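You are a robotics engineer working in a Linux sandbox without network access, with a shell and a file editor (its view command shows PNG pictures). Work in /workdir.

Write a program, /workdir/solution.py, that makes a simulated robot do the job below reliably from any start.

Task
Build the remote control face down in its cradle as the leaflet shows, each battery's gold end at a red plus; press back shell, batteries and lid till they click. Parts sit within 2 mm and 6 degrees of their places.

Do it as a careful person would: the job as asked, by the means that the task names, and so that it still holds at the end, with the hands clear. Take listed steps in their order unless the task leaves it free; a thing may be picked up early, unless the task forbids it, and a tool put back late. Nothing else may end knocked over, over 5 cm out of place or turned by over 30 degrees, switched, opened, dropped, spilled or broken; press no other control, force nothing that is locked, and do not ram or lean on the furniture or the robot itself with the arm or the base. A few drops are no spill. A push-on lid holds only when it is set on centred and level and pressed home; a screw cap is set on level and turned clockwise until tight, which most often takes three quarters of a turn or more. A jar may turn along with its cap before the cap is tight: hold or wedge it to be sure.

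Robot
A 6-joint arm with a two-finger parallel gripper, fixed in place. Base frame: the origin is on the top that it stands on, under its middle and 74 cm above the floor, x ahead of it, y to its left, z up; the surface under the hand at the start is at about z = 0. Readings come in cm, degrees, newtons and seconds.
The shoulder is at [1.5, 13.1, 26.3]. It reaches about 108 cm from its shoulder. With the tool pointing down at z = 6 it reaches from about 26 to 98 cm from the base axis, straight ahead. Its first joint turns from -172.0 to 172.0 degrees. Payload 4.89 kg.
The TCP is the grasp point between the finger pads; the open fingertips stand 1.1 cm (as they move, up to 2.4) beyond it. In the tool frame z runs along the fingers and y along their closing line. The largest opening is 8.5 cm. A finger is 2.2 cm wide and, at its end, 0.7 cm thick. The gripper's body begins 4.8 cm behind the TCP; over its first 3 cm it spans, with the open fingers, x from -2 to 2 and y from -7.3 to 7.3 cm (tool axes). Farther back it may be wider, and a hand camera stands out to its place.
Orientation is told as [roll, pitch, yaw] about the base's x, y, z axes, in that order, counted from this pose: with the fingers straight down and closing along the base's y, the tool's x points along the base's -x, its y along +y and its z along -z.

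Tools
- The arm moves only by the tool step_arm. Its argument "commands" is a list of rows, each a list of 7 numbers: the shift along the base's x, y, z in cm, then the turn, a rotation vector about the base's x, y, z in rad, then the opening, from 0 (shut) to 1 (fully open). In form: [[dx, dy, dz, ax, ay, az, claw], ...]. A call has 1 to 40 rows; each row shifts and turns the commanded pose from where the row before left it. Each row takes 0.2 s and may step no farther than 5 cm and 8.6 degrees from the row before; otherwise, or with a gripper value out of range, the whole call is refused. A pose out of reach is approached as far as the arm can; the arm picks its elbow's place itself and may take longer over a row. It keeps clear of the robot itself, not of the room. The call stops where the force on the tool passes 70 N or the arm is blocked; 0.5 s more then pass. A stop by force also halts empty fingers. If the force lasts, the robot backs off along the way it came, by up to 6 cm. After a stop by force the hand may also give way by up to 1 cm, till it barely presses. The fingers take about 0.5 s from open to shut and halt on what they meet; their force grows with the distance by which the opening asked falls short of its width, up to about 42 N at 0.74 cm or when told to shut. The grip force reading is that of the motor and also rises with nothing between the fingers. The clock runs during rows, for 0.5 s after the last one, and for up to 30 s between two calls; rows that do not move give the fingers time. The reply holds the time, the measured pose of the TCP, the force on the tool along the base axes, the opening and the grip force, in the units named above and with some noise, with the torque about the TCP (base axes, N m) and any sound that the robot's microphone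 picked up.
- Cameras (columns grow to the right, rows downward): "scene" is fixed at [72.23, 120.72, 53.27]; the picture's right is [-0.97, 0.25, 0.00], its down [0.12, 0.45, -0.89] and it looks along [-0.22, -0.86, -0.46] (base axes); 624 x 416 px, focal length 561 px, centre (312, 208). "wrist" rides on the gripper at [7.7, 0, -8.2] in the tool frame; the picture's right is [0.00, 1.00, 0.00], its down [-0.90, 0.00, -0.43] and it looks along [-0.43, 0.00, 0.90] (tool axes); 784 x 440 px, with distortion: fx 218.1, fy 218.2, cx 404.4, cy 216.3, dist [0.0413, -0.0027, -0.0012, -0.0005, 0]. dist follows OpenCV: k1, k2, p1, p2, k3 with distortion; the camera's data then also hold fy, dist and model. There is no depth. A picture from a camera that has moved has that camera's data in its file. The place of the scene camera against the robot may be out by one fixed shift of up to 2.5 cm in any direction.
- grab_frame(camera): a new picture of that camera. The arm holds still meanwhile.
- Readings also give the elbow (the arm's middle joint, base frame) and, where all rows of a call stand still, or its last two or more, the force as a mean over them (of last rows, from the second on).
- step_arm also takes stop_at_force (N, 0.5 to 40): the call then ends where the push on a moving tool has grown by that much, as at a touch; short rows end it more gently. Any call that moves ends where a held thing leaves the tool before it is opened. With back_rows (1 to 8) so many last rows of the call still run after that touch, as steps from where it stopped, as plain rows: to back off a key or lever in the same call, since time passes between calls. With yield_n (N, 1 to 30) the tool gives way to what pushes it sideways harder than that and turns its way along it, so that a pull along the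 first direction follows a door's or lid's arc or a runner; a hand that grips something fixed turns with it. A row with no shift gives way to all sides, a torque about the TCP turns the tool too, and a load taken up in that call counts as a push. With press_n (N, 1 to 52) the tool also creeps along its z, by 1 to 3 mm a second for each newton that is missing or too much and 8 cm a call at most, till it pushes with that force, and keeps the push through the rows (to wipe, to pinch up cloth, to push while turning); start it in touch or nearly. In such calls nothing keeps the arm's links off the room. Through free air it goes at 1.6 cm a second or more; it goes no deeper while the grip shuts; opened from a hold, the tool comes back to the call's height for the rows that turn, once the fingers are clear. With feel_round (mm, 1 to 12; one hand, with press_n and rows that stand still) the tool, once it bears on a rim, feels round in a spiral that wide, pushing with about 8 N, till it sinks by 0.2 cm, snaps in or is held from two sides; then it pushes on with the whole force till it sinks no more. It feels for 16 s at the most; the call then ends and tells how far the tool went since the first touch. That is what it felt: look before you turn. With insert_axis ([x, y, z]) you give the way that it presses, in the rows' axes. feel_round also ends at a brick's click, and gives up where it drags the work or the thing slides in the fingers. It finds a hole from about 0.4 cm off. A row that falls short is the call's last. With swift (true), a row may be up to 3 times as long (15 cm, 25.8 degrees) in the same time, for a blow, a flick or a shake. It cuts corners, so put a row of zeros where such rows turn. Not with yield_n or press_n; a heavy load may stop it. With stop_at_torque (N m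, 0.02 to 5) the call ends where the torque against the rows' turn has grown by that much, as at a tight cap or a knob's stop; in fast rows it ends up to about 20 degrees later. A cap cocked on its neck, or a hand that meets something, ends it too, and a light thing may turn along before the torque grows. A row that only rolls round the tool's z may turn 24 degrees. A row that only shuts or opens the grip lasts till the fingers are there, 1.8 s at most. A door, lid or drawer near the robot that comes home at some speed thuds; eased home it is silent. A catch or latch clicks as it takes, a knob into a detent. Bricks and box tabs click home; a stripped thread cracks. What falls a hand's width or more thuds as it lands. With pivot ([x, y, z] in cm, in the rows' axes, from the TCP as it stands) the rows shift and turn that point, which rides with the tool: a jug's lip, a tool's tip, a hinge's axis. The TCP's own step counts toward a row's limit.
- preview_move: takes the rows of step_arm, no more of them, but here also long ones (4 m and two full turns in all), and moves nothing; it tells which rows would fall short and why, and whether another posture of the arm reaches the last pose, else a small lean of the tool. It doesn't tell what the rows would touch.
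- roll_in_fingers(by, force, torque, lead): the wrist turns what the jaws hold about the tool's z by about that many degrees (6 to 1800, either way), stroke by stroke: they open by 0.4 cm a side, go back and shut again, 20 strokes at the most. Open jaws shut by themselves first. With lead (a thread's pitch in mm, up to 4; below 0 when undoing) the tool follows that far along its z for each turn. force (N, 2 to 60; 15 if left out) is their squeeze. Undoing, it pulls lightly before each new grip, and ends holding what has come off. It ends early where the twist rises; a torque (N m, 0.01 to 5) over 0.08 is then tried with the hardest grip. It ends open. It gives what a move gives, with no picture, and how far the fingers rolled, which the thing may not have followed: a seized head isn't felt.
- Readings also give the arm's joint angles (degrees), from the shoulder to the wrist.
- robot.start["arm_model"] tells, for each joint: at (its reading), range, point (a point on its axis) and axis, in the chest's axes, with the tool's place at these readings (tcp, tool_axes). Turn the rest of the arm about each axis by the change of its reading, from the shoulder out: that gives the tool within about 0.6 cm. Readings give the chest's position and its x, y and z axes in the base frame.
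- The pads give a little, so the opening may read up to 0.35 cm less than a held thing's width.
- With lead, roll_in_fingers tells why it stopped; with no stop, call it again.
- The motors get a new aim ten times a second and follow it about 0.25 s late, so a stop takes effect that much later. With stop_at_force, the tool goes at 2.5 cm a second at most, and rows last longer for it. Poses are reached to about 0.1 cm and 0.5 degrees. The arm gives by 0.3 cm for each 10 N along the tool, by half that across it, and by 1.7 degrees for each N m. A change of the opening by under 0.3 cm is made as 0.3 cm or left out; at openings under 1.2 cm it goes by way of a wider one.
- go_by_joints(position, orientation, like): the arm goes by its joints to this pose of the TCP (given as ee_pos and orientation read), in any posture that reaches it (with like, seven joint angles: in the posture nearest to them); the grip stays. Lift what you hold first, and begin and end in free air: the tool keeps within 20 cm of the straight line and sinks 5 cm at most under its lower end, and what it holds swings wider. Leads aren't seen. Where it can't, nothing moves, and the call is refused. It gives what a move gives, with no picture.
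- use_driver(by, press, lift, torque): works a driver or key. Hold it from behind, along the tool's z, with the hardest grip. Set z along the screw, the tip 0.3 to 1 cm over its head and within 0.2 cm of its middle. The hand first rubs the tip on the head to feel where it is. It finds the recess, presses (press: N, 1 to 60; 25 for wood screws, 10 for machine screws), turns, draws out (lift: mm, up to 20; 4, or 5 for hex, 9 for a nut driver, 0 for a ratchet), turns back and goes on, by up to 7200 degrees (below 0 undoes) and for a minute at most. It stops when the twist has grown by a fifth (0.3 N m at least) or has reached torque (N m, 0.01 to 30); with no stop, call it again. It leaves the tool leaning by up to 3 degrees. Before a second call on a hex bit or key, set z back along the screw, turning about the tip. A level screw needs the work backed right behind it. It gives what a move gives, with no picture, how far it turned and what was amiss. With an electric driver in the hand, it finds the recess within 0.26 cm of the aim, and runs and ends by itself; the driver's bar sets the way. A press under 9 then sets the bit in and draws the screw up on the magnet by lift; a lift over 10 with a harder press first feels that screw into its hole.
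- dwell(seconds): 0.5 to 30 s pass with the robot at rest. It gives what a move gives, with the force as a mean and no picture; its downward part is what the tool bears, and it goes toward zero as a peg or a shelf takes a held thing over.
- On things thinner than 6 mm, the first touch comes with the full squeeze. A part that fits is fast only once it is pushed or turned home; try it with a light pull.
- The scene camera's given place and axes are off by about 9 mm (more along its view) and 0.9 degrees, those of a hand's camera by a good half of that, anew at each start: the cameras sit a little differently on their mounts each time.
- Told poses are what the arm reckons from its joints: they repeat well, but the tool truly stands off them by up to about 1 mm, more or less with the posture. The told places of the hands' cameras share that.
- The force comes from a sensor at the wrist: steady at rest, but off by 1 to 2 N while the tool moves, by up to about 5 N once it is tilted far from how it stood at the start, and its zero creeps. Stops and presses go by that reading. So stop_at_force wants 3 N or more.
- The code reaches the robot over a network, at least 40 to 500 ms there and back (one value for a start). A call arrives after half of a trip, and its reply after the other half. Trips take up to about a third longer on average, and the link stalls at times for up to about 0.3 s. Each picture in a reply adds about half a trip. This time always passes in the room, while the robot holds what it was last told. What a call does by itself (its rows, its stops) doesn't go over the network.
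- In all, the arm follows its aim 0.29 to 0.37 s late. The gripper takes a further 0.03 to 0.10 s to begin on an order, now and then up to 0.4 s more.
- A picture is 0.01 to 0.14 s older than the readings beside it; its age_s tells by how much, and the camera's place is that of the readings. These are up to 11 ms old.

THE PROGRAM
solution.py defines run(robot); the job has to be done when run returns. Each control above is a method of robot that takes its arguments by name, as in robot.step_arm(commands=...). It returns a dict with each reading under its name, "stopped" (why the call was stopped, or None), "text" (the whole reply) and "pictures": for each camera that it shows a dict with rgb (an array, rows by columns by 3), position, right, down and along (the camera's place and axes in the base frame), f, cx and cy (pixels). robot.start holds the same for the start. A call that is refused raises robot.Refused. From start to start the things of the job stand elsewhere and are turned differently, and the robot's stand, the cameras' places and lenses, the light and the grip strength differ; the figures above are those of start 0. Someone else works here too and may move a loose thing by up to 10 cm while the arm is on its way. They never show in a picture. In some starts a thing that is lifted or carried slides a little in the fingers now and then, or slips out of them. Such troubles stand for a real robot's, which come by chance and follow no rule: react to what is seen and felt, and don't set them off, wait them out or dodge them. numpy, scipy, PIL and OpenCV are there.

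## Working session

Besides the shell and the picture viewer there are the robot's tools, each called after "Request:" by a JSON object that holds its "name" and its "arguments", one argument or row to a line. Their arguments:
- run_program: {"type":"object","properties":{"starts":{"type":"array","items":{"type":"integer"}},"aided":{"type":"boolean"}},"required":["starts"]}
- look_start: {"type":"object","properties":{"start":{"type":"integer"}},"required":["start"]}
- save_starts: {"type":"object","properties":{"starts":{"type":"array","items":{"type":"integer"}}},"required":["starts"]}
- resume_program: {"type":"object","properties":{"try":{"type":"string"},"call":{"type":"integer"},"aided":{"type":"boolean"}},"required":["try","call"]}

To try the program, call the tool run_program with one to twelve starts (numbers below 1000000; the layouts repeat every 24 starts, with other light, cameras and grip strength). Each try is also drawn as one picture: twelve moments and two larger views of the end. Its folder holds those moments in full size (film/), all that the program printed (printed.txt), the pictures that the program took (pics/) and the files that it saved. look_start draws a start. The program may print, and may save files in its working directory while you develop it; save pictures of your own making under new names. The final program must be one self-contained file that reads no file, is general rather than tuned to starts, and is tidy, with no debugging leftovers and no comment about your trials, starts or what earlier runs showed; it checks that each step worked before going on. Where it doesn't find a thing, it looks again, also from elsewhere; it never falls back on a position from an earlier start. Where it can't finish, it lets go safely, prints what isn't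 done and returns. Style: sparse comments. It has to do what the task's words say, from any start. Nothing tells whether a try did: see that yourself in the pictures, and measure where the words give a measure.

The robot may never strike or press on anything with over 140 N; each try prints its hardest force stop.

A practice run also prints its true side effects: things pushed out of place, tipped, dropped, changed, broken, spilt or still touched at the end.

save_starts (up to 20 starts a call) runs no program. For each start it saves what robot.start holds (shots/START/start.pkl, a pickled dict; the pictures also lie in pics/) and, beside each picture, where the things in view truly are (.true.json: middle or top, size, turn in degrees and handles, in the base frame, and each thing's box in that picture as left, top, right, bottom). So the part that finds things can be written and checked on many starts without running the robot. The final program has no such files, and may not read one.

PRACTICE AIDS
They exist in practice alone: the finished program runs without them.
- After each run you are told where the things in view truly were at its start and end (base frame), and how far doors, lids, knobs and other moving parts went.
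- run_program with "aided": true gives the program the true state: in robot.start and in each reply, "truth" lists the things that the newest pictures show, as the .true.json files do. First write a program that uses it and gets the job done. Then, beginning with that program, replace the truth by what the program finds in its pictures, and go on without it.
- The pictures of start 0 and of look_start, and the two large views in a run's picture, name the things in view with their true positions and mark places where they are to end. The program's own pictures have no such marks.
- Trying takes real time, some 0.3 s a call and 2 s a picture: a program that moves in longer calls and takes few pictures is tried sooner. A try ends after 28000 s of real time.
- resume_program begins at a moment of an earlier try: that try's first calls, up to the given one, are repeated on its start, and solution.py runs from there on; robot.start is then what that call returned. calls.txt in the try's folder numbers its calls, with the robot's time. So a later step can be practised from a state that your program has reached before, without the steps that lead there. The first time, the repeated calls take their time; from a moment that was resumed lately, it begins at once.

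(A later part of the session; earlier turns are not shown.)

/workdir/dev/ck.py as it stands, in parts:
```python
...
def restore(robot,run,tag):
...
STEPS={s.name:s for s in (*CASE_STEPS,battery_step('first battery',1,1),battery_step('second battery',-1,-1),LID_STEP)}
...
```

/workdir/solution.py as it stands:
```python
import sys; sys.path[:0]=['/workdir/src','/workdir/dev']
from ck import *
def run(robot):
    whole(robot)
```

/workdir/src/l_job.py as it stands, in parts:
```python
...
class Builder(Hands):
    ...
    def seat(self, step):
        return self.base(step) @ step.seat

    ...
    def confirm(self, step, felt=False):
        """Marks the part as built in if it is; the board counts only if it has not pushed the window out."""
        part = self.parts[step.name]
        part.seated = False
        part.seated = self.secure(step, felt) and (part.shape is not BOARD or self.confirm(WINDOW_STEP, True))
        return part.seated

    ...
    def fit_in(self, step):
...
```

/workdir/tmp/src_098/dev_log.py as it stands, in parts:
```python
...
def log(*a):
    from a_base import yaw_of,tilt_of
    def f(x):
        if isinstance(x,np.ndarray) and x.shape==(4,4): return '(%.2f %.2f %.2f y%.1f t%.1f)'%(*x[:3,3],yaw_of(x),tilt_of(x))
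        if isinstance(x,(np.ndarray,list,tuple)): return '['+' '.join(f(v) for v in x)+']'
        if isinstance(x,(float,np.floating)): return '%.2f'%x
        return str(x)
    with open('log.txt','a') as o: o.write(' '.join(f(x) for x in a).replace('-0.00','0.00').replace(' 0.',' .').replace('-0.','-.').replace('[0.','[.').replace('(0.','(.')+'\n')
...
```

```bash
cd /workdir; cat src/l_job.py
```

```text
from k_hands import *  # dev


# ---------------------------------------------------------------- the job

class Step:
    """A part, what it goes into and its seat there. rim: the height at which it may first meet something;
    floor: the least height for the fingertips; tops: points on it, with the tool's yaw, to feel or press it at;
    proud: how far it stands out till it is clicked home."""

    def __init__(self, name, into, seat, rim, floor, *tops, proud=0.0):
        self.name, self.into, self.seat, self.rim, self.floor, self.proud = name, into, seat, rim, floor, proud
        self.tops = [downward(*top) for top in tops]


CASE_STEPS = (
    Step('front shell', 'cradle', flat(0, 0, 1.6), 2.17, 0, (-1.5, -5.5, 0.2, 90), (1.5, -5.5, 0.2, 90), (0, 5.5, 0.2, 90)),
    Step('display frame', 'front shell', flat(0, 5.0, 0.2), 0.66, 0.33, (0, 0, 0.12, 90)),
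    Step('display', 'front shell', flat(0, 5.0, 0.3), 0.6, 0.63, (0, 0, 0.33, 90)),
    Step('rocker', 'front shell', flat(-PITCH[0], 0.963, -0.26), 0.46, 0.68, (0.3, 0, 0.87, 90)),
    Step('power key', 'front shell', flat(PITCH[0], 1.941, -0.26), 0.46, 0.68, (-0.3, -0.3, 0.87, 90)),
    Step('key mat', 'front shell', flat(0, -0.014, -0.26), 0.46, 0.68, (0.3, -1, 0.87, 90)),
    Step('infrared window', 'front shell', flat(0, 7.69, 0.2), 0.94, 0.9, (0, 0.3, 1.2, 0)),
    Step('circuit board', 'front shell', flat(0, 1.725, 0.65), 1.25, 1.19, (0, -5.0, 0.17, 0), (0, 3.5, 0.17, 0)),
    Step('back shell', 'front shell', flat(0, 0, 0.58), 1.35, 0, (0, 0, 1.65, 90), proud=0.12))
WINDOW_STEP = CASE_STEPS[6]
HIDES = {'circuit board': CASE_STEPS[2:7], 'back shell': CASE_STEPS[7:8]}
LID_STEP = Step('battery lid', 'back shell', flat(0, BAY, 1.45), 1.6, 1.74, (0, 0, 0.2, 90), proud=0.12)


def battery_step(name, side, plus):
    """side: which half of the bay; plus: the end of that half that has the red plus."""
    return Step(name, 'back shell', flat(0.71 * side, BAY, 0.87, 90 - 90 * plus), 2.1, 1.76,
                (-0.3 * side * plus, 0, 0.53, 90), proud=0.42)


class Builder(Hands):
    def __init__(self, robot):
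        super().__init__(robot)
        self.unsure = False

    def base(self, step):
        return self.cradle if step.into == 'cradle' else self.parts[step.into].pose

    def seat(self, step):
        return self.base(step) @ step.seat

    def lower(self, step):
        """Lowers the held part towards its seat as far as the fingers may go; tells whether it got there."""
        def tool_at(z):
            return self.base(step) @ raised(step.seat, z - step.seat[2, 3]) @ inv(self.hold)

        rest = step.seat[2, 3] + step.proud
        self.carry(tool_at(step.rim + 1.8))
        self.check_hold(around(self.scene(), self.seat(step)[:3, 3], 6))
        tips = tip_height(step.seat @ inv(self.hold), self.width)
        end = max(step.seat[2, 3] + step.floor - tips, rest - 0.1)
        self.settle(tool_at(max(step.rim + 0.15, end + 0.03)))
        if end < step.rim:
            self.creep(raised(self.tool, tool_at(end)[2, 3] - self.tool[2, 3]), 4)
        high = self.tool[2, 3] - tool_at(max(end, rest))[2, 3]
        if high > 0.2: log('!stuck', high)  # dev
        return end >= step.rim or high < 0.2

    def put(self, step):
        """Sets the held part in; tells whether it went down freely."""
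        part = self.held
        freely = any(self.lower(step) for _ in range(3 if part.shape is BOARD else 1))
        if not freely:
            self.follow([self.aim] * 2, rest=0, press_n=8, feel_round=3)
            log(self.reply.get('the tool went since the first touch'), str(self.reply['stopped'])[:40])  # dev
            self.aim = self.tool
        log('put', inv(self.seat(step)) @ self.tool @ self.hold, self.reply['ft_force'])  # dev
        self.let_go()
        return freely

    def sighted(self, step, rise):
        """The likeness and pose of the part, taken to lie level at so much above its seat."""
        part, seat = self.parts[step.name], raised(self.seat(step), rise)
        part.pose, self.opening = seat, FULL
        over = raised(pose(seat[:3, 3], downward(0, 0, 0, swing_and_yaw(self.aim)[1])[:3, :3]), 5.5)
        views = self.look_over(over, ((-3, 3.5), (-3, -3.5), (-7, 0)))
        starts = [seat]
        if part.radius > 5:
            starts.append(search(part.shape, spins(2, yaw_of(seat), 10), part.middle, views, 1.3, 8)[0][1])
        poses = [refine(part.shape, T, views, self.near(part), zooms_for(part), LEVEL) for T in starts]
        score, P = max(((likeness(part.shape, P, views, []), P) for P in poses), key=lambda found: found[0])
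        log('sighted', score, inv(seat) @ P)  # dev
        snap(views[-1], [(part.shape, P)])  # dev
        return score, P

    def touch(self, T, opening=0.0):
        """Brings the fingertips down on the point of a pose; gives how much higher than that they meet something."""
        return self.come_down(min((backed(T @ flat(0, 0, 0, a), tip_of(opening)) for a in (0, 180)),
                                  key=lambda P: self.awkward(P, opening) + gap(P, self.aim)[1] / 90), opening)

    def height(self, T):
        height = self.touch(T)
        self.back_off()
        return height

    def press_home(self, step, leeway):
        """Presses harder and harder till the part clicks; tells whether it is home."""
        top = self.seat(step) @ step.tops[0]
        if self.touch(top) < step.proud + 0.12 + leeway:
            for force in (20, 32, 44) if self.parts[step.name].shape is BATTERY else (32, 44, 52):
                if not self.clicked:
                    self.follow([self.aim] * 4, rest=0, press_n=force)
                    log('press', force, tip_height(self.tool, 0) - top[2, 3], self.reply['ft_force'])  # dev
        sunk = self.tool[2, 3] < backed(top, tip_of(0))[2, 3] + 0.05
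        self.back_off()
        return self.clicked and (sunk or abs(self.height(top)) < 0.15 + leeway)

    def coax(self, step, radius):
        """Drags a part that sits a little off into its seat under a light press, and rubs it round there."""
        part, seat = self.parts[step.name], self.seat(step)
        here = flat(*part.pose[:2, 3], seat[2, 3], yaw_of(part.pose))
        self.touch(raised(here @ step.tops[0], step.proud + 0.3))
        goal = seat @ inv(here) @ self.aim
        ring = [pose((x, y, 0)) @ goal for x, y in disc(radius, n=12)]
        self.follow(self.line(self.aim, goal, 0.08) + ring + ring[:4] + [goal], press_n=4)
        log('!coax', inv(seat) @ here, self.tool[2, 3] - goal[2, 3])  # dev
        self.aim = self.tool
        self.back_off()

    def at_seat(self, step):
        """Whether the part lies in or on its seat, roughly."""
        part, seat = self.parts[step.name], self.seat(step)
        for spin in (0, 180) if part.twofold else (0,):
            P = spun(part.shape, part.pose, spin)
            far, askew = gap(P, seat)
            if far < 1.2 and askew < 30:
                part.pose = P
                return True
        return False

    def is_placed(self, step, P, leeway):
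        seat = self.seat(step)
        play = 0.45 if self.parts[step.name].shape in (FRONT, BATTERY) else 0.17 + leeway
        return np.linalg.norm((P - seat)[:2, 3]) < play and gap(P, seat)[1] < 4.5

    def is_down(self, step, P, leeway):
        """Feels whether a part that is seen at P is down in its seat; what has to click is pressed home."""
        part = self.parts[step.name]
        if part.shape is FRONT:
            heights = [self.height(P @ top) for top in step.tops]
            return np.ptp(heights) < 0.09 + leeway and abs(np.mean(heights)) < 0.33 + leeway
        if step.proud:
            return self.press_home(step, leeway)
        heights = [self.height(self.seat(step) @ top) for top in step.tops]
        if min(heights) < -0.3:
            raise Trouble(f'the {part.name} is not in its seat')
        return np.abs(heights).max() < 0.075 + leeway

    def secure(self, step, felt):
        """Checks that the part sits in its seat and helps it in; tells whether that came about.
        felt: its height is known to be right, so that a clear sight of it will do."""
        part = self.parts[step.name]
        for k, radius in enumerate((0.15, 0.25, 0.3, None)):
            score, P = self.sighted(step, step.proud * (not self.clicked))
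            if score > 0.12 and self.is_placed(step, P, 0.02 * k):
                if felt and k == 0 and score > 0.48 or self.is_down(step, P, 0.02 * k):
                    part.pose = P if part.shape is FRONT else self.seat(step)
                    return True
            part.pose = P
            seen = self.find(part, [part.middle]) or score > 0.12
            if not (seen and radius and self.at_seat(step)):
                return False
            self.coax(step, radius)

    def confirm(self, step, felt=False):
        """Marks the part as built in if it is; the board counts only if it has not pushed the window out."""
        part = self.parts[step.name]
        part.seated = False
        part.seated = self.secure(step, felt) and (part.shape is not BOARD or self.confirm(WINDOW_STEP, True))
        return part.seated

    def gauge(self):
        """Sets the camera right against the seated front shell, whose height is felt."""
        front = self.parts['front shell']
        rise = self.touch(front.pose @ downward(0, -5.5, 0.2, 90), 2.5)
        self.back_off()
        self.opening, views = FULL, []
        for yaw in (0, 180):
            for x, y, z in ((0, 2, 4.2), (0, -4, 7), (6, -3, 6), (7, 4, 4.2), (-2, 6, 5.5)):
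                T = front.pose @ flat(0, y, 0, yaw) @ downward(x, 0, z, 0)
                if self.room(T) > 1:
                    self.travel(T)
                    views.append(self.look())
        old = self.eye.fix.copy()  # dev
        front.pose, = calibrate(self.eye, [(FRONT, raised(front.pose, rise))], views, self.fixtures,
                                (0.3, 0.6, 1.2, 1.2), doubt=1e-4)
        log('gauge', len(views), rise, twist_of(inv(old) @ self.eye.fix) * (1, 1, 1, 57.3, 57.3, 57.3), inv(self.cradle) @ front.pose)  # dev
        self.cradle, *self.trays = [refine(s, flat(*T[:2, 3], 0, yaw_of(T)), self.close_views, (), (0.4, 0.8), LEVEL)
                                    for s, T in self.fixtures]

    def orient(self, part, grip, spin):
        """Settles which face of the infrared window is the outer one, from views along it; closer ones if in doubt."""
        over = raised(spun(WINDOW, part.pose, spin) @ grip.pose, 3.2)
        lead = outward(part.pose, self.look_over(over, ((0, 0), (-3, 0), (2, 0))) + part.views, self.near(part))
        log('outward', lead)  # dev
        for end in (0, 180):
            if abs(lead) < 0.04:
                with suppress(Trouble):
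                    views = [self.look_at(part.middle, yaw_of(part.pose) + end, back, 0, height)
                             for back, height in ((1, 12.5), (3, 10), (5, 9), (9, 7))]
                    lead += outward(part.pose, views + part.views, self.near(part))
                    log('outward', lead)  # dev
        part.pose = spun(WINDOW, part.pose, 180 * (lead < 0))

    def attempt(self, step):
        part = self.parts[step.name]
        if self.clear_round(part, 0):
            return
        plan = self.choose(part, self.seat(step), part.twofold)
        if plan and part.shape is WINDOW:
            if self.at_seat(step):
                part.pose = spun(WINDOW, part.pose, 180)
            else:
                self.orient(part, *plan[:2])
            plan = self.choose(part, self.seat(step), False)
        if not plan:
            self.free(part)
            return
        grip, spin, wide = plan
        part.pose = spun(part.shape, part.pose, spin)
        self.take(part, grip, wide)
        self.confirm(step, self.put(step) and part.shape is BOARD)

    def get_clear(self):
        """Sets down what is held and lifts the hand."""
        if self.held:
            with suppress(Trouble):
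                self.put_back()
        if self.held:
            self.let_go()
        self.rise_to(HIGH + 0.5)

    def on_the_work(self, part):
        front = self.parts['front shell']
        return front.seated and (np.abs(apply(inv(front.pose), part.middle)[:2]) < (3.5, 9)).all()

    def review(self, steps):
        """Checks that a stray part has not upset what was built in, before that is covered."""
        for step in steps:
            with suppress(*FAULTS):
                self.confirm(step)
            log('!review', step.name, self.parts[step.name].seated)  # dev
            if not self.parts[step.name].seated:
                self.fit_in(step)
        self.unsure = False

    def fit_in(self, step):
        checkpoint(self, step.name)  # dev
        part, hidden, troubled = self.parts[step.name], HIDES.get(step.name, ()), False
        self.clicked = False
        for k in range(20):
            self.locate(part)
            astray = self.on_the_work(part)
            self.unsure |= astray
            if hidden and self.unsure and not astray:
                self.review(hidden)
                continue
            in_the_way = astray and not self.clicked and any(k % 4 == 3 or not self.parts[s.name].seated for s in hidden)
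            try:
                if not (in_the_way and self.shift(part)):
                    (self.confirm if troubled and self.at_seat(step) else self.attempt)(step)
                troubled = False
            except FAULTS as trouble:
                log('!TROUBLE', trouble)  # dev
                self.get_clear()
                troubled = True
            if part.seated:
                return
        raise Trouble(f'the {part.name} does not go in')

    def battery_steps(self):
        """Reads which end of each half of the bay has the red plus. The half nearer to the batteries comes first."""
        back, sides = self.parts['back shell'].pose, SIDES[::-1]
        view = self.look_at(apply(back, (0, BAY, 0.36)), yaw_of(back) + 90, 1, 0, 14)
        marks = apply(back, [[(0.71 * side, BAY + 1.45 * end, 0.36) for end in SIDES] for side in sides])
        green = tints(view.sample(*view.project(marks), 1.0)[0])[..., 2]
        log('plus', green)  # dev
        return [battery_step(f'{n} battery', side, SIDES[k]) for n, side, k in zip(('first', 'second'), sides, green.argmin(1))]

    def build(self):
        self.find_station()
        self.take_stock()
        self.fit_in(CASE_STEPS[0])
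        self.gauge()
        for step in CASE_STEPS[1:]:
            self.fit_in(step)
        for step in (*self.battery_steps(), LID_STEP):
            self.fit_in(step)


def run(robot):
    builder = Builder(robot)
    builder = BUILDER[0] if BUILDER else builder  # dev
    try:
        builder.build()
        print('The remote control is built.')
    except FAULTS as trouble:
        left = [name for name, part in builder.parts.items() if not part.seated and part.shape is not FILTER]
        log('!STOPPED', trouble)  # dev
        print(f'Stopped: {trouble}. Not built in: {", ".join(left)}.')
    with suppress(*FAULTS):
        builder.get_clear()
        builder.move(raised(builder.aim, 10))
```

```bash
cd /workdir; for d in runs/0[4-9]*; do case $d in runs/099_*|runs/098_*) ;; *) rm -rf $d/pics $d/pin*.pkl $d/film;; esac; done; df -h /workdir | tail -1; du -sh runs; cat dev/R; cat dev/ck.py; grep -n "back shell" runs/102_start239/log.txt | head
```

```text
/dev/vda        252G   64G   18G  79% /
62G	runs
#!/bin/bash
# R : stub for whole runs;  R run 'name' 'last' : stub for resume_program
if [ -z "$1" ]; then body="whole(robot)"; else body="onward(robot,'$1','$2','${3:-battery lid}')"; grep "checkpoint ${2// /_} " /workdir/runs/$1/log.txt; fi
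printf "import sys; sys.path[:0]=['/workdir/src','/workdir/dev']\nfrom ck import *\ndef run(robot):\n    $body\n" > /workdir/solution.py
"""Checkpoints: wraps the robot, counts calls, pickles the builder before each step."""
import os; os.environ['OMP_NUM_THREADS']='1'; os.environ['OPENBLAS_NUM_THREADS']='1'
import sys; sys.path[:0]=['/workdir/src','/workdir/dev']
import pickle,glob
import l_job, c_parts
from l_job import *
from dev_log import log,snap
SH={k:v for k,v in vars(c_parts).items() if isinstance(v,Shape)}; SH.update(T0=TRAYS[0],T1=TRAYS[1]); ID={id(v):k for k,v in SH.items()}
class Counted:
    def __init__(s,r,n=0): s.r=r; s.n=n; s.start=r.start; s.Refused=r.Refused; s.truth={}; s.last={}
    def __getattr__(s,k):
        f=getattr(s.r,k)
        def g(**a):
            s.n+=1; out=f(**a)
            if 'passed its limit' in out['text'] or 'leant' in out['text'] or 'blocked' in out['text']: log('!FORCE call',s.n,str(out['stopped'])[:70])
            if k=='grab_frame':
                for t in out.get('truth',()): s.last.setdefault(t['name'],[]).append((s.n,t))
            with open('texts.txt','a') as o: o.write(f'{s.n} {k} '+' | '.join(l for l in out['text'].split('\n') if not l.startswith(('time_s','ee_pos','orientation','ft_force','mean force','torque','width','grip_force','joint angles','elbow','joints allow','chest')))+' '+str([q for q in out if q not in ('text','stopped','time_s','ee_pos','orientation','ft_force','mean force','torque','width','grip_force','joint angles','elbow','pictures','truth','chest position','chest axes')])+'\n')
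            if k=='grab_frame' and 'truth' in out: s.truth=out['truth']
            return out
        return g
class P(pickle.Pickler):
    def persistent_id(s,o):
        if isinstance(o,Counted): return 'robot'
        return ID.get(id(o)) if isinstance(o,Shape) else None
WANT={'display frame':(0,5,0),'display':(0,5,0),'temperature rocker':(-1.767,.963,0),'power key':(1.767,1.941,0),'key mat':(0,0,0),'infrared window':(0,7.715,0),'circuit board':(0,1.79,0),'back shell':(0,0,0),'battery lid':(0,BAY,0)}
def audit(b):
    L=b.robot.last
    if 'front shell' not in L: return
    f=L['front shell'][-1][1]; F=flat(*f['centre'],f['yaw']); out=[]
    for n,w in WANT.items():
        if n in L:
            t=L[n][-1][1]; d=apply(inv(F),t['centre'])-w
            out.append('%s %.1f %.1f z%.1f y%.0f t%d'%(n.split()[-1],d[0],d[1],t['centre'][2],wrap(t['yaw']-f['yaw']),t['tilt']))
    c,t=zip(*L.get('black battery',[(0,None)]))
    for t in [q for k,q in zip(c,t) if q and k==c[-1]]:
        d=apply(inv(F),t['centre']); out.append('bat %.1f %.1f z%.1f y%.0f'%(d[0],d[1]-BAY,t['centre'][2],wrap(t['yaw']-f['yaw'])))
    log('AUDIT',' | '.join(out).replace('-0.0','0').replace('0.0','0').replace('y-0','y0'))
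def save(b,tag):
    P(open(f'ck_{tag}.pkl','wb')).dump((b.robot.n,b)); log('== checkpoint',tag,'call',b.robot.n,b.bias)
def restore(robot,run,tag):
    r=Counted(robot)
    class U(pickle.Unpickler):
        def persistent_load(s,k): return r if k=='robot' else SH[k]
    r.n,b=U(open(f'/workdir/runs/{run}/ck_{tag}.pkl','rb')).load()
    vars(b).setdefault('unsure',False); vars(b).setdefault('mount',MOUNT); vars(b).setdefault('offsets',[0]*14)
    for p in b.parts.values():
        for k,v in vars(all_parts()[p.name]).items(): vars(p).setdefault(k,v)
        p.tips=all_parts()[p.name].tips
    return b
import dev_log; dev_log.HOOK[:]=[save]
def fresh(robot): return Builder(Counted(robot))

def whole(robot):
    import traceback
    BUILDER[:]=[fresh(robot)]
    try: l_job.run(robot)
    except Exception: log('!CRASH',traceback.format_exc()[-600:]); raise
    audit(BUILDER[0]); log('END')
STEPS={s.name:s for s in (*CASE_STEPS,battery_step('first battery',1,1),battery_step('second battery',-1,-1),LID_STEP)}
def onward(robot,run,name,last='battery lid'):
    b=restore(robot,run,name.replace(' ','_')); names=list(STEPS)
    for n in names[names.index(name):names.index(last)+1]:
        b.fit_in(STEPS[n])
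        if n=='front shell': b.gauge()
    return b

DROP={}
_put=Builder.put
def put(self,step):
    if DROP.get(step.name):
        share=DROP[step.name].pop(0); move=self.move
        def broken(*goals,pace=4.5,**o):
            self.move=move; del self.__dict__['move']
            path=self.through(self.aim,*goals,pace=pace); k=min(int(share*len(path)),len(path)-1); path=(path+[path[-1]]*3)[:k+4]
            rows=self.rows(path)
            for r in rows[k:]: r[6]=min(1,r[6]+.13)
            self.opening=rows[-1][6]*FULL
            for i in range(0,len(rows),40): self.reply=self.robot.step_arm(commands=rows[i:i+40])
            self.aim=self.tool; log('!INJECT',share); self.lose(path[k+1])
        self.move=broken
    return _put(self,step)
Builder.put=put

import k_plan
def upset(b,name,want=150):
    part=b.parts[name]; real=k_plan.tilt_of
    for k in range(3):
        b.locate(part)
        if real(part.pose)>want: break
        try:
            k_plan.tilt_of=lambda T:180-real(T)
            plan=b.choose_shift(part); k_plan.tilt_of=real
            b.take(part,*plan[:2]); b.set_down(plan[2]); b.fallen(part,part.pose,4); b.rise_to(HIGH)
        except Trouble as t: log('!upset',t); b.get_clear()
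        finally: k_plan.tilt_of=real
    part.misses=[]; log('== upset',name,part.pose)

_pin=k_plan.pin_down; NPIN=[0]
def pin_down(part,spot,views,known,reach=1.5):
    out=_pin(part,spot,views,known,reach)
    if os.path.exists('texts.txt'): P(open(f'pin{dev_log.COUNT[0]+1:03d}.pkl','wb')).dump((part.name,spot,views,known,reach))
    return out
k_plan.pin_down=pin_down
def loadpin(run,n):
    class U(pickle.Unpickler):
        def persistent_load(s,k): return SH[k]
    name,*a=U(open(sorted(glob.glob(f'/workdir/runs/*{run}*/pin{n:03d}.pkl'))[-1],'rb')).load()
    return all_parts()[name],*a

def stress(robot,n=3):
    """whole run with n injected drops"""
    import random
    rnd=random.Random(str(robot.start['ee_pos'])+str(robot.start['pictures']['wrist']['rgb'][::50,::50].sum()))
    for name in rnd.sample(list(STEPS),n): DROP[name]=[rnd.choice((rnd.random(),rnd.random(),0.9))]
    log('DROP',DROP); whole(robot)

def irviews(robot,run):
    b=restore(robot,run,'infrared_window'); part=b.parts['infrared window']; b.locate(part); out={}
    b.opening=2.0
    for end in (0,180):
        P=spun(WINDOW,part.pose,end); yaw=yaw_of(P); mid=part.middle
        for k,(back,h) in enumerate(((7.7,13.5),(4.7,13.5),(11,12),(1,12.5),(5,9),(9,7),(3,10))):
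            try: out[end,k]=b.look_at(mid,yaw,back,0,h)
            except Trouble as t: log(end,k,t)
    tr=b.robot.last['infrared window'][-1][1]
    pickle.dump((part.pose,out,part.views,b.near(part),tr),open('ir.pkl','wb'))
119:inspect back shell .80 (88.17 47.00 -.01 y-3.5 t0.3)
121:take back shell .80 (88.17 47.00 .00 y-3.5 t0.1) .01 .05
131:inspect back shell .68 (59.76 19.32 2.17 y-135.5 t0.3)
```

```bash
cd /workdir; du -s runs/* | sort -n | tail -3; du -sh runs/047_start80/* | sort -h | tail -4;  ls runs/047_start80 | head -30; ls -la runs/047_start80 | head
```

```text
554800	runs/098_start213
575540	runs/098_start219
913952	runs/102_start239
41M	runs/047_start80/ck_back_shell.pkl
44M	runs/047_start80/ck_first_battery.pkl
47M	runs/047_start80/ck_second_battery.pkl
51M	runs/047_start80/ck_battery_lid.pkl
calls.txt
ck_back_shell.pkl
ck_battery_lid.pkl
ck_circuit_board.pkl
ck_display.pkl
ck_display_frame.pkl
ck_first_battery.pkl
ck_front_shell.pkl
ck_infrared_window.pkl
ck_key_mat.pkl
ck_power_key.pkl
ck_rocker.pkl
ck_second_battery.pkl
film.png
log.txt
printed.txt
snap001.jpg
snap002.jpg
snap003.jpg
snap004.jpg
snap005.jpg
snap006.jpg
snap007.jpg
snap008.jpg
snap009.jpg
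snap010.jpg
snap011.jpg
snap012.jpg
snap013.jpg
snap014.jpg
total 389972
drwxr-xr-x   2 agent agent    12288 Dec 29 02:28 .
drwxr-xr-x 273 agent agent    12288 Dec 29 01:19 ..
-rw-r--r--   1 agent agent    44081 Jan  1  1970 calls.txt
-rw-r--r--   1 agent agent 42382587 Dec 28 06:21 ck_back_shell.pkl
-rw-r--r--   1 agent agent 52496444 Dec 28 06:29 ck_battery_lid.pkl
-rw-r--r--   1 agent agent 39011697 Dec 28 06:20 ck_circuit_board.pkl
-rw-r--r--   1 agent agent 18784596 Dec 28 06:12 ck_display.pkl
-rw-r--r--   1 agent agent 15413108 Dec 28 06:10 ck_display_frame.pkl
-rw-r--r--   1 agent agent 45753470 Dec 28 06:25 ck_first_battery.pkl
```

```bash
cd /workdir; sed -n 112,150p runs/102_start239/log.txt | cut -c1-200
```

```text
  snap 24
put (-.01 -.02 .10 y0.0 t0.1) [.20 -.60 1.00]
sighted .74 (-.03 -.02 .00 y-.1 t0.0)
  snap 25
sighted .68 (.04 .03 .00 y-.2 t0.0)
  snap 26
== checkpoint back_shell call 422 [-.05 -.03 .01]
inspect back shell .80 (88.17 47.00 -.01 y-3.5 t0.3)
  snap 27
take back shell .80 (88.17 47.00 .00 y-3.5 t0.1) .01 .05
at grip [-.03 -.01 .03] None
gripped 5.49 5.48 20.10 [-.10 -.70 .60]
hold .60 [.28 .00 -.31] [.00 .01 .01] 5.49 20.60
  snap 28
!stuck .39
[.30 -.32 -.37] stopped in row 2: it sank and bears agai
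put (.01 .62 -.06 y-2.8 t0.3) [-.20 -1.00 .60]
sighted .52 (.01 -.17 .00 y-.9 t0.0)
  snap 29
inspect back shell .68 (59.76 19.32 2.17 y-135.5 t0.3)
  snap 30
touch -.40
!coax (.02 .73 .00 y-.8 t0.0) -.03
sighted .54 (.01 .03 .00 y-.4 t0.0)
  snap 31
touch .04
press 32 -.06 [-8.80 -1.90 30.70]
press 44 -.08 [-12.90 -3.00 43.70]
press 52 -.09 [-16.10 -3.70 54.10]
touch .01
plus [[.00 -.02] [-.01 -.01]]
== checkpoint first_battery call 483 [-.05 -.03 .02]
inspect first battery -.41 (32.55 16.91 .51 y83.7 t0.0)
  snap 32
!near .49 (38.23 22.16 .60 y-40.5 t0.0)
!near .24 (44.04 5.85 1.40 y141.5 t0.0)
inspect first battery .71 (38.35 22.37 .51 y-44.4 t0.0)
  snap 33
take first battery .75 (38.37 22.38 .50 y-44.4 t0.0) .02 .18
```

```bash
cd /workdir; for d in runs/0[3-9]*; do case $d in runs/099_*) ;; *) rm -rf $d/ck_*.pkl $d/pics $d/pin*.pkl;; esac; done; df -h /workdir | tail -1; dev/R 102_start239 'back shell'; cat solution.py
```

```text
/dev/vda        252G   18G   64G  22% /
== checkpoint back_shell call 422 [-.05 -.03 .01]
import sys; sys.path[:0]=['/workdir/src','/workdir/dev']
from ck import *
def run(robot):
    onward(robot,'102_start239','back shell','battery lid')
```

Request:
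{"name": "resume_program", "arguments": {
  "try": "102_start239",
  "call": 422,
  "aided": true
}}

```text
start 239: the program ran to its end; ended at 961 s after 178 calls; force stops 0; side effects: none; picture: runs/103_start239/film.png
truly, at the start (base frame, cm): front shell middle [44.5, 28.9, 0.6], turned 99.0 degrees; display frame middle [79.0, 33.3, 1.7], turned -147.0 degrees; display middle [74.6, 39.4, 1.7], turned -142.0 degrees; key mat middle [42.6, 20.3, 0.8], turned -160.0 degrees; temperature rocker middle [85.5, 28.4, 0.4], turned -65.0 degrees; power key middle [66.6, 35.0, 1.2], turned -52.0 degrees; infrared window middle [43.6, -8.6, 0.6], turned -55.0 degrees; circuit board middle [53.5, 10.1, 2.1], turned -138.0 degrees; back shell middle [88.2, 47.0, 0.8], turned -3.0 degrees; black battery middle [34.1, 15.5, 0.5], turned -102.0 degrees; black battery middle [44.0, 5.8, 1.3], turned -38.0 degrees; battery lid middle [48.2, 1.0, 1.7], turned -136.0 degrees
truly, at the end (base frame, cm): front shell middle [59.4, 19.9, 2.2], turned -135.0 degrees; back shell middle [59.4, 19.9, 3.0], turned -135.0 degrees; battery lid middle [56.2, 23.0, 3.7], turned -135.0 degrees; parts board middle [47.7, 8.6, 0.8], turned -136.0 degrees; parts board middle [71.5, 34.7, 0.8], turned -144.0 degrees; remote control leaflet middle [82.5, 3.6, 13.3], turned -143.0 degrees; clogged filter middle [32.8, -5.2, 0.8], turned -45.0 degrees
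```

```bash
cd /workdir; cut -c1-160 runs/103_start239/log.txt | head -50
```

```text
== checkpoint back_shell call 422 [-.05 -.03 .01]
inspect back shell .80 (88.16 47.01 .02 y-3.5 t0.2)
  snap 1
take back shell .80 (88.16 46.99 .02 y-3.4 t0.0) .00 .05
at grip [.01 -.04 -.02] None
gripped 5.53 5.48 20.00 [.50 -.60 .80]
hold .58 [.09 .02 -.04] [.00 .02 .04] 5.53 19.50
  snap 2
put (-.02 .00 .23 y-.3 t0.5) [.40 -1.20 1.20]
sighted .75 (-.04 .02 .00 y-.3 t0.0)
  snap 3
touch .16
heard snap
press 32 -.04 [-8.80 -2.00 29.20]
== checkpoint first_battery call 464 [-.05 -.01 .01]
inspect first battery -.42 (32.67 16.94 .51 y82.9 t0.0)
  snap 4
!near .52 (38.23 22.16 .60 y-40.5 t0.0)
!near .25 (44.04 5.85 1.40 y141.5 t0.0)
inspect first battery .71 (38.35 22.38 .51 y-44.4 t0.0)
  snap 5
take first battery .78 (38.36 22.37 .49 y-44.3 t0.0) .01 .28
at grip [-.01 .06 -.03] None
gripped 1.05 1.02 20.90 [.30 -.50 .50]
hold .28 [.00 .00 1.09] [.00 .05 .00] 1.05 20.50
  snap 6
put (.02 -.03 1.28 y0.0 t0.2) [.10 -.30 .70]
sighted .62 (-.06 .30 .00 y-.7 t0.0)
  snap 7
touch .51
heard snap
press 20 .00 [-4.00 1.60 18.90]
== checkpoint second_battery call 515 [-.04 -.02 .00]
inspect second battery .71 (43.96 5.83 1.31 y141.7 t0.0)
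  snap 8
take second battery .67 (43.98 5.81 1.28 y141.3 t0.0) .02 .38
at grip [.03 -.04 -.01] None
gripped 1.01 1.02 20.20 [.30 -.30 .90]
hold .19 [.00 .00 1.03] [-.02 .04 .00] 1.01 20.60
  snap 9
put (-.03 -.01 1.33 y0.0 t0.1) [.20 -.80 .00]
sighted .48 (.15 .18 .00 y-.9 t0.0)
  snap 10
touch .44
heard snap
press 20 .01 [-4.80 1.40 17.20]
== checkpoint battery_lid call 559 [-.05 -.02 .01]
inspect battery lid .86 (48.16 .93 1.61 y-135.6 t2.0)
  snap 11
take battery lid .89 (48.17 .95 1.61 y-135.9 t0.0) .02 .17
```

```bash
cd /workdir; cat src/k_hands.py; cat src/e_arm.py
```

```text
from k_plan import *  # dev


# ---------------------------------------------------------------- taking and moving parts

class Hands(Planner):
    def follow(self, poses, rest=1, **options):
        arrived = super().follow(poses, rest, **options)
        if self.held and 'left the tool' in str(self.reply['stopped']):
            stop = np.argmin([sum(gap(T, self.tool) * np.array([1, 0.1])) for T in poses])
            self.lose(poses[max(stop - 2, 0)])
        return arrived

    def fallen(self, part, P, doubt):
        """Notes that a part has come down from a pose, and is to be looked for within doubt of there."""
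        middle = apply(P, part.shape.middle)
        ground = Relief(self.scene(part), middle, 2).under(middle, 1.0)
        part.pose, part.doubt = raised(P, ground + 0.3 - middle[2]), doubt

    def lose(self, T):
        part, self.held, self.load = self.held, None, np.zeros((0, 4))
        log('lost', T @ self.hold)  # dev
        self.fallen(part, T @ self.hold, 5.0)
        raise Trouble(f'the {part.name} has slipped out')

    def carry(self, goal):
        """Takes the load to a pose, low over what lies on the way."""
        path = [self.aim] + self.line(self.aim, goal, 2.0)
        relief = self.landscape(path[len(path) // 2][:3, 3], len(path) + 20)
        lacks = np.array([0.9 - self.lowest(T, relief) for T in path])
        steps = np.abs(np.subtract.outer(*[np.arange(len(path))] * 2))
        rises = np.maximum(lacks - np.maximum(steps - 2, 0), 0).max(1)
        stops = [raised(T, rise) for T, rise in zip(path, rises)] + [goal]
        if not (self.passable(stops, self.aim, goal) and self.move(*stops, pace=2.5)):
            log('!travel', min(map(self.room, stops)))  # dev
            self.travel(goal)

    def rise_to(self, height):
        self.move(raised(self.aim, max(height - self.lowest(self.aim), 0.5)), pace=1.5)

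    def settle(self, goal, within=0.025, tries=12):
        """Goes to a pose as exactly as it can: each axis sticks by up to 0.1, anew after each excursion."""
        self.move(goal, pace=1.0, rest=2)
        for k in range(tries):
            if self.reply['stopped']:
                raise Trouble('the arm has met something')
            off = goal[:3, 3] - self.tool[:3, 3]
            wrong = np.abs(off) > np.array([1, 1, 2]) * within * (1 + k / tries)
            if not wrong.any():
                break
            target = pose(np.where(wrong, goal[:3, 3], self.aim[:3, 3]), goal[:3, :3])
            away = wrong * (np.abs(off) < 0.07) * np.r_[np.sign(off[:2]), 1] * (0.13 + 0.025 * (k % 4))
            self.follow([pose(away) @ target] * 2 * int(away.any()) + [target])

    def creep(self, goal, force, pace=0.15):
        """Goes on by the way that is left to a pose, till the force grows; tells whether it got there."""
        way = goal[:3, 3] - self.tool[:3, 3]
        n = int(np.linalg.norm(way) / pace) + 1
        return self.follow([pose(way * k / n) @ self.aim for k in range(1, n + 1)], stop_at_force=force)

    def level_with(self, goal):
        for k in range(5):
            off = goal[2, 3] - self.tool[2, 3]
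            if abs(off) < 0.035:
                break
            target = raised(self.aim, off)
            self.follow([raised(target, 0.14 + 0.03 * k)] * 2 + [target])

    def come_down(self, T, opening=0.0):
        """Lowers the tool to a pose till it meets something; gives how much higher than the pose that is."""
        self.opening = opening
        self.travel(raised(T, 3))
        self.move(raised(T, 0.9), pace=1.5, rest=2)
        self.creep(raised(T, -0.5), 3, 0.12)
        log('touch', self.tool[2, 3] - T[2, 3])  # dev
        return self.tool[2, 3] - T[2, 3]

    def back_off(self):
        self.move(raised(self.aim, 3.5), pace=1.5)
        self.aim = self.tool

    def look_over(self, over, offsets):
        """Views with the tool turned as it is to work, so that the arm's own errors drop out."""
        relief = self.landscape(over[:3, 3])
        stops = [raised(over @ pose((x, y, 0)), 0.8 * bool(x or y)) for x, y in offsets]
        least = np.clip(self.room(over) - 0.05, 0.5, 1.2)
        stops = [T for T in stops if min(map(self.room, self.line(over, T, 1.0))) > least] or [over]
        rise = max(0, *(0.7 - self.lowest(T, relief) for T in self.through(stops[0], *stops, pace=1.0)))
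        self.travel(raised(stops[0], rise))
        views = [self.look()]
        for T in stops[1:]:
            self.move(raised(T, rise))
            views.append(self.look())
        return views

    def reach_for(self, part, grip, wide):
        """Brings the open fingers round the part, after a last look at it."""
        over, level = backed(part.pose @ grip.pose, 3.2), is_level(part.pose)
        self.opening = wide
        part.misses.append(part.pose @ grip.pose)
        views = self.look_over(over, ((0, 4), (0, -4), (-3, 0), (0, 0)))
        P = refine(part.shape, part.pose, views + part.views * (grip.rough or not level or len(views) < 3),
                   self.near(part), zooms_for(part), LEVEL if level else (1, 1, 1, 1, 1, 1))
        score = likeness(part.shape, P, views[-2:], self.scene(part))
        log('take', part.name, score, P, *gap(P, part.pose))  # dev
        if score < 0.4 * part.score or gap(P, part.pose)[0] > 0.4:
            raise Trouble(f'the {part.name} has moved')
        part.pose = upright(part.shape, P)
        goal = part.pose @ grip.pose
        if self.room(goal) < 0.2:
            raise Trouble(f'there is no room to grip the {part.name} this way')
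        self.settle(backed(goal, 1.0), 0.05, 3)
        if grip.ground is not None and (level or grip.rough):
            tips = tip_height(goal, grip.width) - grip.ground
            touched = not self.creep(backed(goal, (tip_height(goal, wide) - tips + 0.3) / goal[2, 2]), 3, 0.12)
            rise = tip_height(self.tool, self.width) - tips
            log('ground', rise)  # dev
            if touched and abs(rise) < 0.25:
                part.pose, goal = raised(part.pose, rise), raised(goal, rise)
        else:
            self.creep(goal, 6, 0.25)
        if self.tool[2, 3] > goal[2, 3] + 0.25:
            raise Trouble(f'the fingers do not get round the {part.name}')
        self.level_with(goal)
        log('at grip', (inv(goal) @ self.tool)[:3, 3], self.reply['stopped'])  # dev
        if DEBUG: snap(self.look(), [(part.shape, part.pose)])  # dev

    def take(self, part, grip, wide):
        """Grips the part and lifts it."""
        self.reach_for(part, grip, wide)
        for opening in np.arange(grip.width - 0.27, 0, -0.35)[:4 if grip.rough else 1]:
            self.grip(opening)
            log('gripped', self.width, grip.width, self.reply['grip_force'], self.reply['ft_force'])  # dev
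            if self.reply['grip_force'] > 2.5:
                break
        if self.reply['grip_force'] < 2.5 or self.width < 0.15 or not grip.rough and abs(self.width - grip.width) > 0.17:
            self.grip(wide)
            self.move(backed(self.aim, 1.5), pace=1.0)
            raise Trouble(f'the {part.name} is not held')
        self.held, self.hold, self.origin = part, inv(self.tool) @ part.pose, self.tool
        self.hold[1, 3] -= (self.hold @ grip.pose)[1, 3]
        self.load = np.c_[apply(self.hold, part.shape.points(2.0)), np.zeros(len(part.shape.points(2.0)))]
        self.move(raised(self.aim, 1.0), pace=0.5, rest=0)
        self.rise_to(2.1)
        if self.reply['grip_force'] < 1:
            self.lose(self.origin)
        part.misses.pop()
        self.clicked = False

    def check_hold(self, others=()):
        """Sees whether the part still sits in the fingers as it was taken, and measures it anew where it has slid."""
        part, view = self.held, self.look()
        if self.reply['grip_force'] < 1.5:
            self.lose(self.tool)
        axes, zooms = np.abs(self.hold[:3, :3].T), zooms_for(part)
        taken = view.tool @ self.hold
        P = refine(part.shape, taken, [view], others, zooms, np.r_[axes @ (0.15, 0.1, 1e-4), axes @ (1e-4, 1e-4, 0.05)])
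        shift = (inv(view.tool) @ P - self.hold)[:3, 3]
        log('hold', likeness(part.shape, P, [view], []), twist_of(inv(view.tool) @ P @ inv(self.hold))[3:] * 57.3, shift, self.width, self.reply['grip_force'])  # dev
        snap(view, [(part.shape, P)])  # dev
        if abs(shift[0]) > 0.13:
            P = refine(part.shape, taken @ pose(self.hold[2, :3] * shift[0]), [view], others, zooms,
                       np.r_[axes @ (0.01, 1e-4, 1), axes @ (1e-4, 0.2, 1e-4)])
            log('!SLID', likeness(part.shape, P, [view], []), twist_of(inv(view.tool) @ P @ inv(self.hold))[3:] * 57.3, (inv(view.tool) @ P - self.hold)[:3, 3])  # dev
            snap(view, [(part.shape, P)])  # dev
            self.hold = inv(view.tool) @ P
            if gap(P, taken)[1] > 6:
                raise Trouble(f'the {part.name} has turned in the fingers')
        elif part.shape is BOARD and gap(P, taken)[1] > 0.7:  # it can swivel about its round buzzer
            self.hold = inv(view.tool) @ P

    def let_go(self):
        part, width = self.held, self.width
        part.pose, self.held = self.tool @ self.hold, None
        if part.shape is not LID:  # a narrow gap guides the others, but a thin plate rattles in it
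            self.grip(self.opening + 0.34)
        self.grip(width + 0.5)
        self.load = np.zeros((0, 4))
        self.move(backed(self.aim, 0.8), pace=0.4, rest=0)
        self.move(backed(self.aim, 2.7), pace=2)

    def set_down(self, goal):
        self.carry(raised(goal, 2.2))
        self.move(raised(goal, 0.9), pace=1.5)
        self.creep(goal, 4)
        self.let_go()

    def put_back(self):
        """Returns the held part to where it was taken, however it now hangs."""
        part = self.held
        bottoms = [apply(T, part.shape.a)[:, 2].min() for T in (part.pose, self.origin @ self.hold)]
        self.set_down(raised(self.origin, max(bottoms[0] - bottoms[1], 0)))
        part.doubt = 4.0

    def drag(self, part, T, way):
        """Draws the part along under a light press of the fingertips."""
        part.misses.append(T)
        self.come_down(T)
        self.follow([self.aim] * 3 + self.line(self.aim, pose(way) @ self.aim, 0.3), press_n=4, insert_axis=[0, 0, -1])
        log('dragged', self.tool[:3, 3] - T[:3, 3], self.reply['stopped'], self.reply['ft_force'])  # dev
        part.pose = pose(np.r_[(self.tool - T)[:2, 3], 0]) @ part.pose
        self.aim = self.tool
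        self.back_off()

    def shift(self, part):
        """Moves a part to a free spot, as upright as can be; tells whether there was a way to."""
        plan = self.choose_shift(part)
        if plan:
            self.take(part, *plan[:2])
            self.set_down(plan[2])
            self.fallen(part, part.pose, 4.0)
            part.shifts += 1
            self.rise_to(HIGH)
        return bool(plan)

    def clear_round(self, part, margin):
        """Moves a loose part that is in the way of another; tells whether there was one."""
        return any(self.find(other, [other.middle]) and other in self.neighbours(part, margin)
                   and not self.neighbours(other, 0) and self.shift(other) for other in self.neighbours(part, margin))

    def free(self, part):
        """Brings a part that cannot be taken as it lies to where it can."""
        if len(part.misses) % 4 < 3 and self.shift(part) or self.clear_round(part, 1.5):
            return
        drag = self.choose_drag(part)
        if drag:
            self.drag(part, *drag)
        elif not self.shift(part):
            raise Trouble(f'there is no way to grip the {part.name}')
from d_fit import *  # dev


# ---------------------------------------------------------------- the arm

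DOWN = np.diag([-1.0, 1.0, -1.0])
MOUNT = pose((7.7, 0, -8.115), turn('y', -25.47) @ turn('z', 90))
FULL, HALF_TIP = 8.5, 1.08


class Trouble(Exception):
    """A step did not work out."""


FAULTS = Trouble, cv2.error, np.linalg.LinAlgError


def tip_of(width):
    """How far the fingertips stand beyond the TCP at an opening."""
    return np.sqrt(5.7 ** 2 - (width / 2 - 0.55) ** 2) - 3.21 - max(0.045 - width / 60, 0)


def tip_height(T, width):
    """The height of the fingertips' lowest corner."""
    return apply(T, [(k * HALF_TIP, 0, tip_of(width)) for k in SIDES])[:, 2].min()


def hand_shape(width, spare=0.0, cache={}):
    """Fingers and linkage in the tool's axes, grown by spare."""
    key = round(width, 2), spare
    if key not in cache:
        s, tip, inner = Shape(), tip_of(width), max(width / 2 - spare, 0.001)

        def section(k, half, outer, near=inner):
            return rect(2 * (half + spare), outer + spare - near, 0, k * (near + outer + spare) / 2)

        for k in SIDES:
            s.prism(section(k, 1.1, width / 2 + 1.2), tip - 3.8, tip, 'black', top=section(k, 1.1, width / 2 + 0.68))
            s.prism(section(k, 1.9, width / 2 + 3.1), tip - 6.2, tip - 3.8, 'black',
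                    top=section(k, 1.2, width / 2 + 1.5))
        cache[key] = s.box(4 + 2 * spare, width + 6.4 + 2 * spare, 0, 0, -9, tip - 6.2, 'black').done()
    return cache[key]


def swing_and_yaw(T):
    """A tool's pose as its lean from straight down (a rotation vector) and its turn about itself."""
    axis = np.cross(-UP, T[:3, 2])
    swing = axis / max(np.linalg.norm(axis), 1e-9) * np.arccos(np.clip(-T[2, 2], -1, 1))
    return swing, yaw_of(Rotation.from_rotvec(-swing).as_matrix() @ T[:3, :3] @ DOWN)


def downward(x, y, z, yaw, lean=0.0):
    """The tool pointing down; lean raises the camera's side."""
    return pose((x, y, z), turn('z', yaw) @ DOWN @ turn('y', lean))


def backed(T, by):
    return T @ pose((0, 0, -by))


def raised(T, by):
    return pose(UP * by) @ T


class Arm:
    def __init__(self, robot):
        self.robot, self.reply = robot, robot.start
        model = robot.start['arm_model']
        point, axis = np.array(model['point']), np.array(model['axis'])
        plain = point - np.outer(point @ axis[1], axis[1])
        self.shoulder = point[0] + robot.start['chest position']
        self.side = (point[6] - point[0]) @ axis[1]
        self.links = np.linalg.norm(plain[3] - plain[1]), np.linalg.norm(plain[4] - plain[3])
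        self.wrist = np.linalg.norm(plain[6, :2] - plain[5, :2]), point[5, 2] - model['tcp'][2]
        self.bias, self.clicked = np.zeros(3), False
        self.aim, self.opening = self.tool, self.width
        self.eye, self.offsets = Eye(robot.start['pictures']['wrist']), []
        self.set_mount(robot.start['pictures']['wrist'])

    @property
    def tool(self):
        return pose(self.reply['ee_pos'] + self.bias, turn('xyz', self.reply['orientation']) @ DOWN)

    @property
    def width(self):
        return self.reply['width']

    def posture(self, T):
        """For a pose: the last joint's angle, the wrist's points, and by how much it lies within reach."""
        centre = T[:3, 3] - self.wrist[1] * T[:3, 2]
        x, y, _ = centre - self.shoulder
        first = np.arctan2(y, x) - np.arcsin(self.side / max(np.hypot(x, y), abs(self.side)))
        left = np.array([-np.sin(first), np.cos(first), 0])
        inward = unit(np.cross(left, T[:3, 2]))
        bend = centre + self.wrist[0] * inward
        end = bend - self.side * left
        last = np.degrees(np.arctan2(-inward @ T[:3, 1], inward @ T[:3, 0]))
        arm = end - self.shoulder
        above = max(arm[2], 0)
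        within = min(np.hypot(x, y) - 24, (171 - abs(last)) / 5,
                     np.linalg.norm((*arm[:2], above)) - 15.3 - 2.5 * (T[:3, 2] @ left) ** 2 - 0.17 * above,
                     sum(self.links) - 0.8 - np.linalg.norm(arm))
        return last, np.array([centre, bend, end, end - 2.5 * left]), within

    def line(self, A, B, pace=4.5):
        """Poses from A to B, over which the last joint turns evenly."""
        swings, lasts = [swing_and_yaw(T)[0] for T in (A, B)], [self.posture(T)[0] for T in (A, B)]

        def at(t):
            T = pose(A[:3, 3] + t * (B - A)[:3, 3], Rotation.from_rotvec(np.dot((1 - t, t), swings)).as_matrix() @ DOWN)
            return T @ flat(0, 0, 0, np.dot((1 - t, t), lasts) - self.posture(T)[0])

        n = int(max(np.linalg.norm((B - A)[:3, 3]) / pace, np.ptp(lasts) / 20)) + 1
        for _ in range(3):
            poses = [at(t) for t in np.arange(1, n) / n] + [B]
            step = max(gap(P, Q)[1] for P, Q in zip([A] + poses, poses))
            if step < 8.4:
                break
            n = min(int(n * step / 8) + 1, n + 60)
        return poses

    def through(self, *stops, pace=4.5):
        return [T for A, B in zip(stops, stops[1:]) for T in self.line(A, B, pace)]

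    def rows(self, poses):
        return [[float(v) for v in (*(B[:3, 3] - A[:3, 3]), *Rotation.from_matrix(B[:3, :3] @ A[:3, :3].T).as_rotvec(),
                                    np.clip(self.opening / FULL, 0, 1))]
                for A, B in zip([self.aim] + poses, poses)]

    def follow(self, poses, rest=1, **options):
        """Runs through the poses; tells whether the tool arrived unhindered."""
        rows = self.rows(poses + poses[-1:] * rest)
        for i in range(0, len(rows), 40):
            try:
                self.reply = self.robot.step_arm(commands=rows[i:i + 40], **options)
            except self.robot.Refused as refusal:
                raise Trouble(f'a move was refused ({refusal})') from refusal
            self.clicked |= any(sound in str(self.reply.get('heard')) for sound in ('snap', 'click'))
            if 'heard' in self.reply: log('heard', self.reply['heard'])  # dev
            self.aim = poses[min(i + 39, len(poses) - 1)]
            short = 'short' in self.reply['text'] or gap(self.aim, self.tool)[0] > 2.5
            if self.reply['stopped'] or short:
                self.aim = self.tool
                return False
        if rest and np.linalg.norm(self.reply['ft_force']) < 4:
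            self.aim = nudged(self.aim, 0.5 * twist_of(inv(self.aim) @ self.tool))
        return True

    def move(self, *goals, pace=4.5, **options):
        return self.follow(self.through(self.aim, *goals, pace=pace), **options)

    def grip(self, opening):
        self.opening = opening
        self.follow([self.aim] * 3, rest=0)
        return self.width

    def set_mount(self, picture):
        """The camera may be told to sit off its usual place. That shift turns with the tool; the readings' bias doesn't."""
        R = self.tool[:3, :3]
        self.offsets.append(np.c_[R, np.eye(3), picture['position'] - (self.reply['ee_pos'] + R @ MOUNT[:3, 3])])
        rows = np.vstack([*self.offsets, np.diag([0, 0, 0, 0.5, 0.5, 1.5, 0])])
        shift = np.linalg.lstsq(rows[:, :6], rows[:, 6], rcond=None)[0][:3]
        self.mount = pose(shift * (np.linalg.norm(shift) > 0.06)) @ MOUNT
        if len(self.offsets) in (1, 8, 14): log('mount', shift, self.bias)  # dev

    def look(self):
        picture = self.robot.grab_frame(camera='wrist')['pictures']['wrist']
        if len(self.offsets) < 14:
            self.set_mount(picture)
        view = View(self.eye, picture)
        view.tool, view.width = view.told @ inv(self.mount), self.width
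        view.hand = [(hand_shape(self.width, 0.15), view.tool)]
        change = 0.5 * (view.tool[:3, 3] - self.tool[:3, 3])
        self.bias = self.bias + change
        return view
```

```bash
cd /workdir; sed -n 440,456p runs/102_start239/calls.txt | cut -c1-150; cat > solution.py <<'E'
import sys; sys.path[:0]=['/workdir/src','/workdir/dev']
from ck import *
def run(robot):
    b=restore(robot,'102_start239','back_shell'); b.robot.n=447; b.reply=robot.start; b.aim=b.tool; b.opening=b.width
    st=STEPS['back shell']; p=b.parts['back shell']; p.pose=b.seat(st); b.clicked=False
    ok=b.confirm(st); log('confirm',ok)
    if not ok: b.fit_in(st)
    log('done',p.seated)
E
```

```text
440 730.1 s step_arm
441 731.7 s step_arm
442 733.5 s step_arm
443 744.5 s step_arm
444 746.5 s step_arm
445 748.1 s step_arm
446 749.4 s step_arm
447 750.8 s step_arm
448 752.7 s step_arm
449 752.8 s grab_frame
450 754.3 s step_arm
451 754.4 s grab_frame
452 755.8 s step_arm
453 755.9 s grab_frame
454 758.2 s step_arm
455 758.3 s grab_frame
456 760.3 s step_arm
```

Request:
{"name": "resume_program", "arguments": {
  "try": "102_start239",
  "call": 447,
  "aided": true
}}

```text
start 239: the program ran to its end; ended at 964 s after 110 calls; force stops 0; side effects: none; picture: runs/104_start239/film.png
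truly, at the start (base frame, cm): front shell middle [44.5, 28.9, 0.6], turned 99.0 degrees; display frame middle [79.0, 33.3, 1.7], turned -147.0 degrees; display middle [74.6, 39.4, 1.7], turned -142.0 degrees; key mat middle [42.6, 20.3, 0.8], turned -160.0 degrees; temperature rocker middle [85.5, 28.4, 0.4], turned -65.0 degrees; power key middle [66.6, 35.0, 1.2], turned -52.0 degrees; infrared window middle [43.6, -8.6, 0.6], turned -55.0 degrees; circuit board middle [53.5, 10.1, 2.1], turned -138.0 degrees; back shell middle [88.2, 47.0, 0.8], turned -3.0 degrees; black battery middle [34.1, 15.5, 0.5], turned -102.0 degrees; black battery middle [44.0, 5.8, 1.3], turned -38.0 degrees; battery lid middle [48.2, 1.0, 1.7], turned -136.0 degrees
truly, at the end (base frame, cm): front shell middle [59.4, 19.8, 2.2], turned -135.0 degrees; back shell middle [59.4, 19.8, 3.0], turned -135.0 degrees; black battery middle [34.1, 15.5, 0.5], turned -102.0 degrees; black battery middle [44.0, 5.8, 1.3], turned -38.0 degrees; battery lid middle [48.2, 1.0, 1.7], turned -136.0 degrees; parts board middle [47.7, 8.6, 0.8], turned -136.0 degrees; parts board middle [71.5, 34.7, 0.8], turned -144.0 degrees; remote control leaflet middle [82.5, 3.6, 13.3], turned -143.0 degrees; clogged filter middle [32.8, -5.2, 0.8], turned -45.0 degrees
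```

```bash
cd /workdir; cut -c1-160 runs/104_start239/log.txt | head -70
```

```text
sighted .76 (.02 .73 .00 y-.8 t0.0)
  snap 1
inspect back shell .64 (59.76 19.32 2.21 y-135.5 t0.2)
  snap 2
touch -.42
!coax (.03 .72 .00 y-.8 t0.0) .04
sighted .76 (.02 .52 .00 y-.4 t0.0)
  snap 3
inspect back shell .65 (59.61 19.48 2.20 y-135.0 t0.1)
  snap 4
touch -.41
!coax (.03 .51 .00 y-.3 t0.0) .02
sighted .77 (.06 .58 .00 y-.2 t0.0)
  snap 5
inspect back shell .65 (59.61 19.39 2.19 y-135.0 t0.2)
  snap 6
touch -.40
!coax (.08 .57 .00 y-.2 t0.0) -.01
sighted .77 (.08 .57 .00 y-.2 t0.0)
  snap 7
inspect back shell .65 (59.61 19.38 2.21 y-135.0 t0.5)
  snap 8
confirm False
== checkpoint back_shell call 510 [-.06 -.02 .01]
inspect back shell .65 (59.61 19.38 2.19 y-135.0 t0.3)
  snap 9
take back shell .71 (59.60 19.40 2.19 y-135.0 t0.0) .02 .03
at grip [.00 -.01 -.03] None
gripped 5.49 5.48 20.10 [.20 .00 .90]
hold .64 [.00 -.01 -.18] [-.01 .03 .00] 5.49 19.90
  snap 10
put (.02 -.01 .22 y-.3 t0.0) [.00 -.10 1.20]
sighted .74 (.00 .01 .00 y-.2 t0.1)
  snap 11
touch .14
heard snap
press 32 -.05 [-8.10 -1.00 28.70]
done True
```

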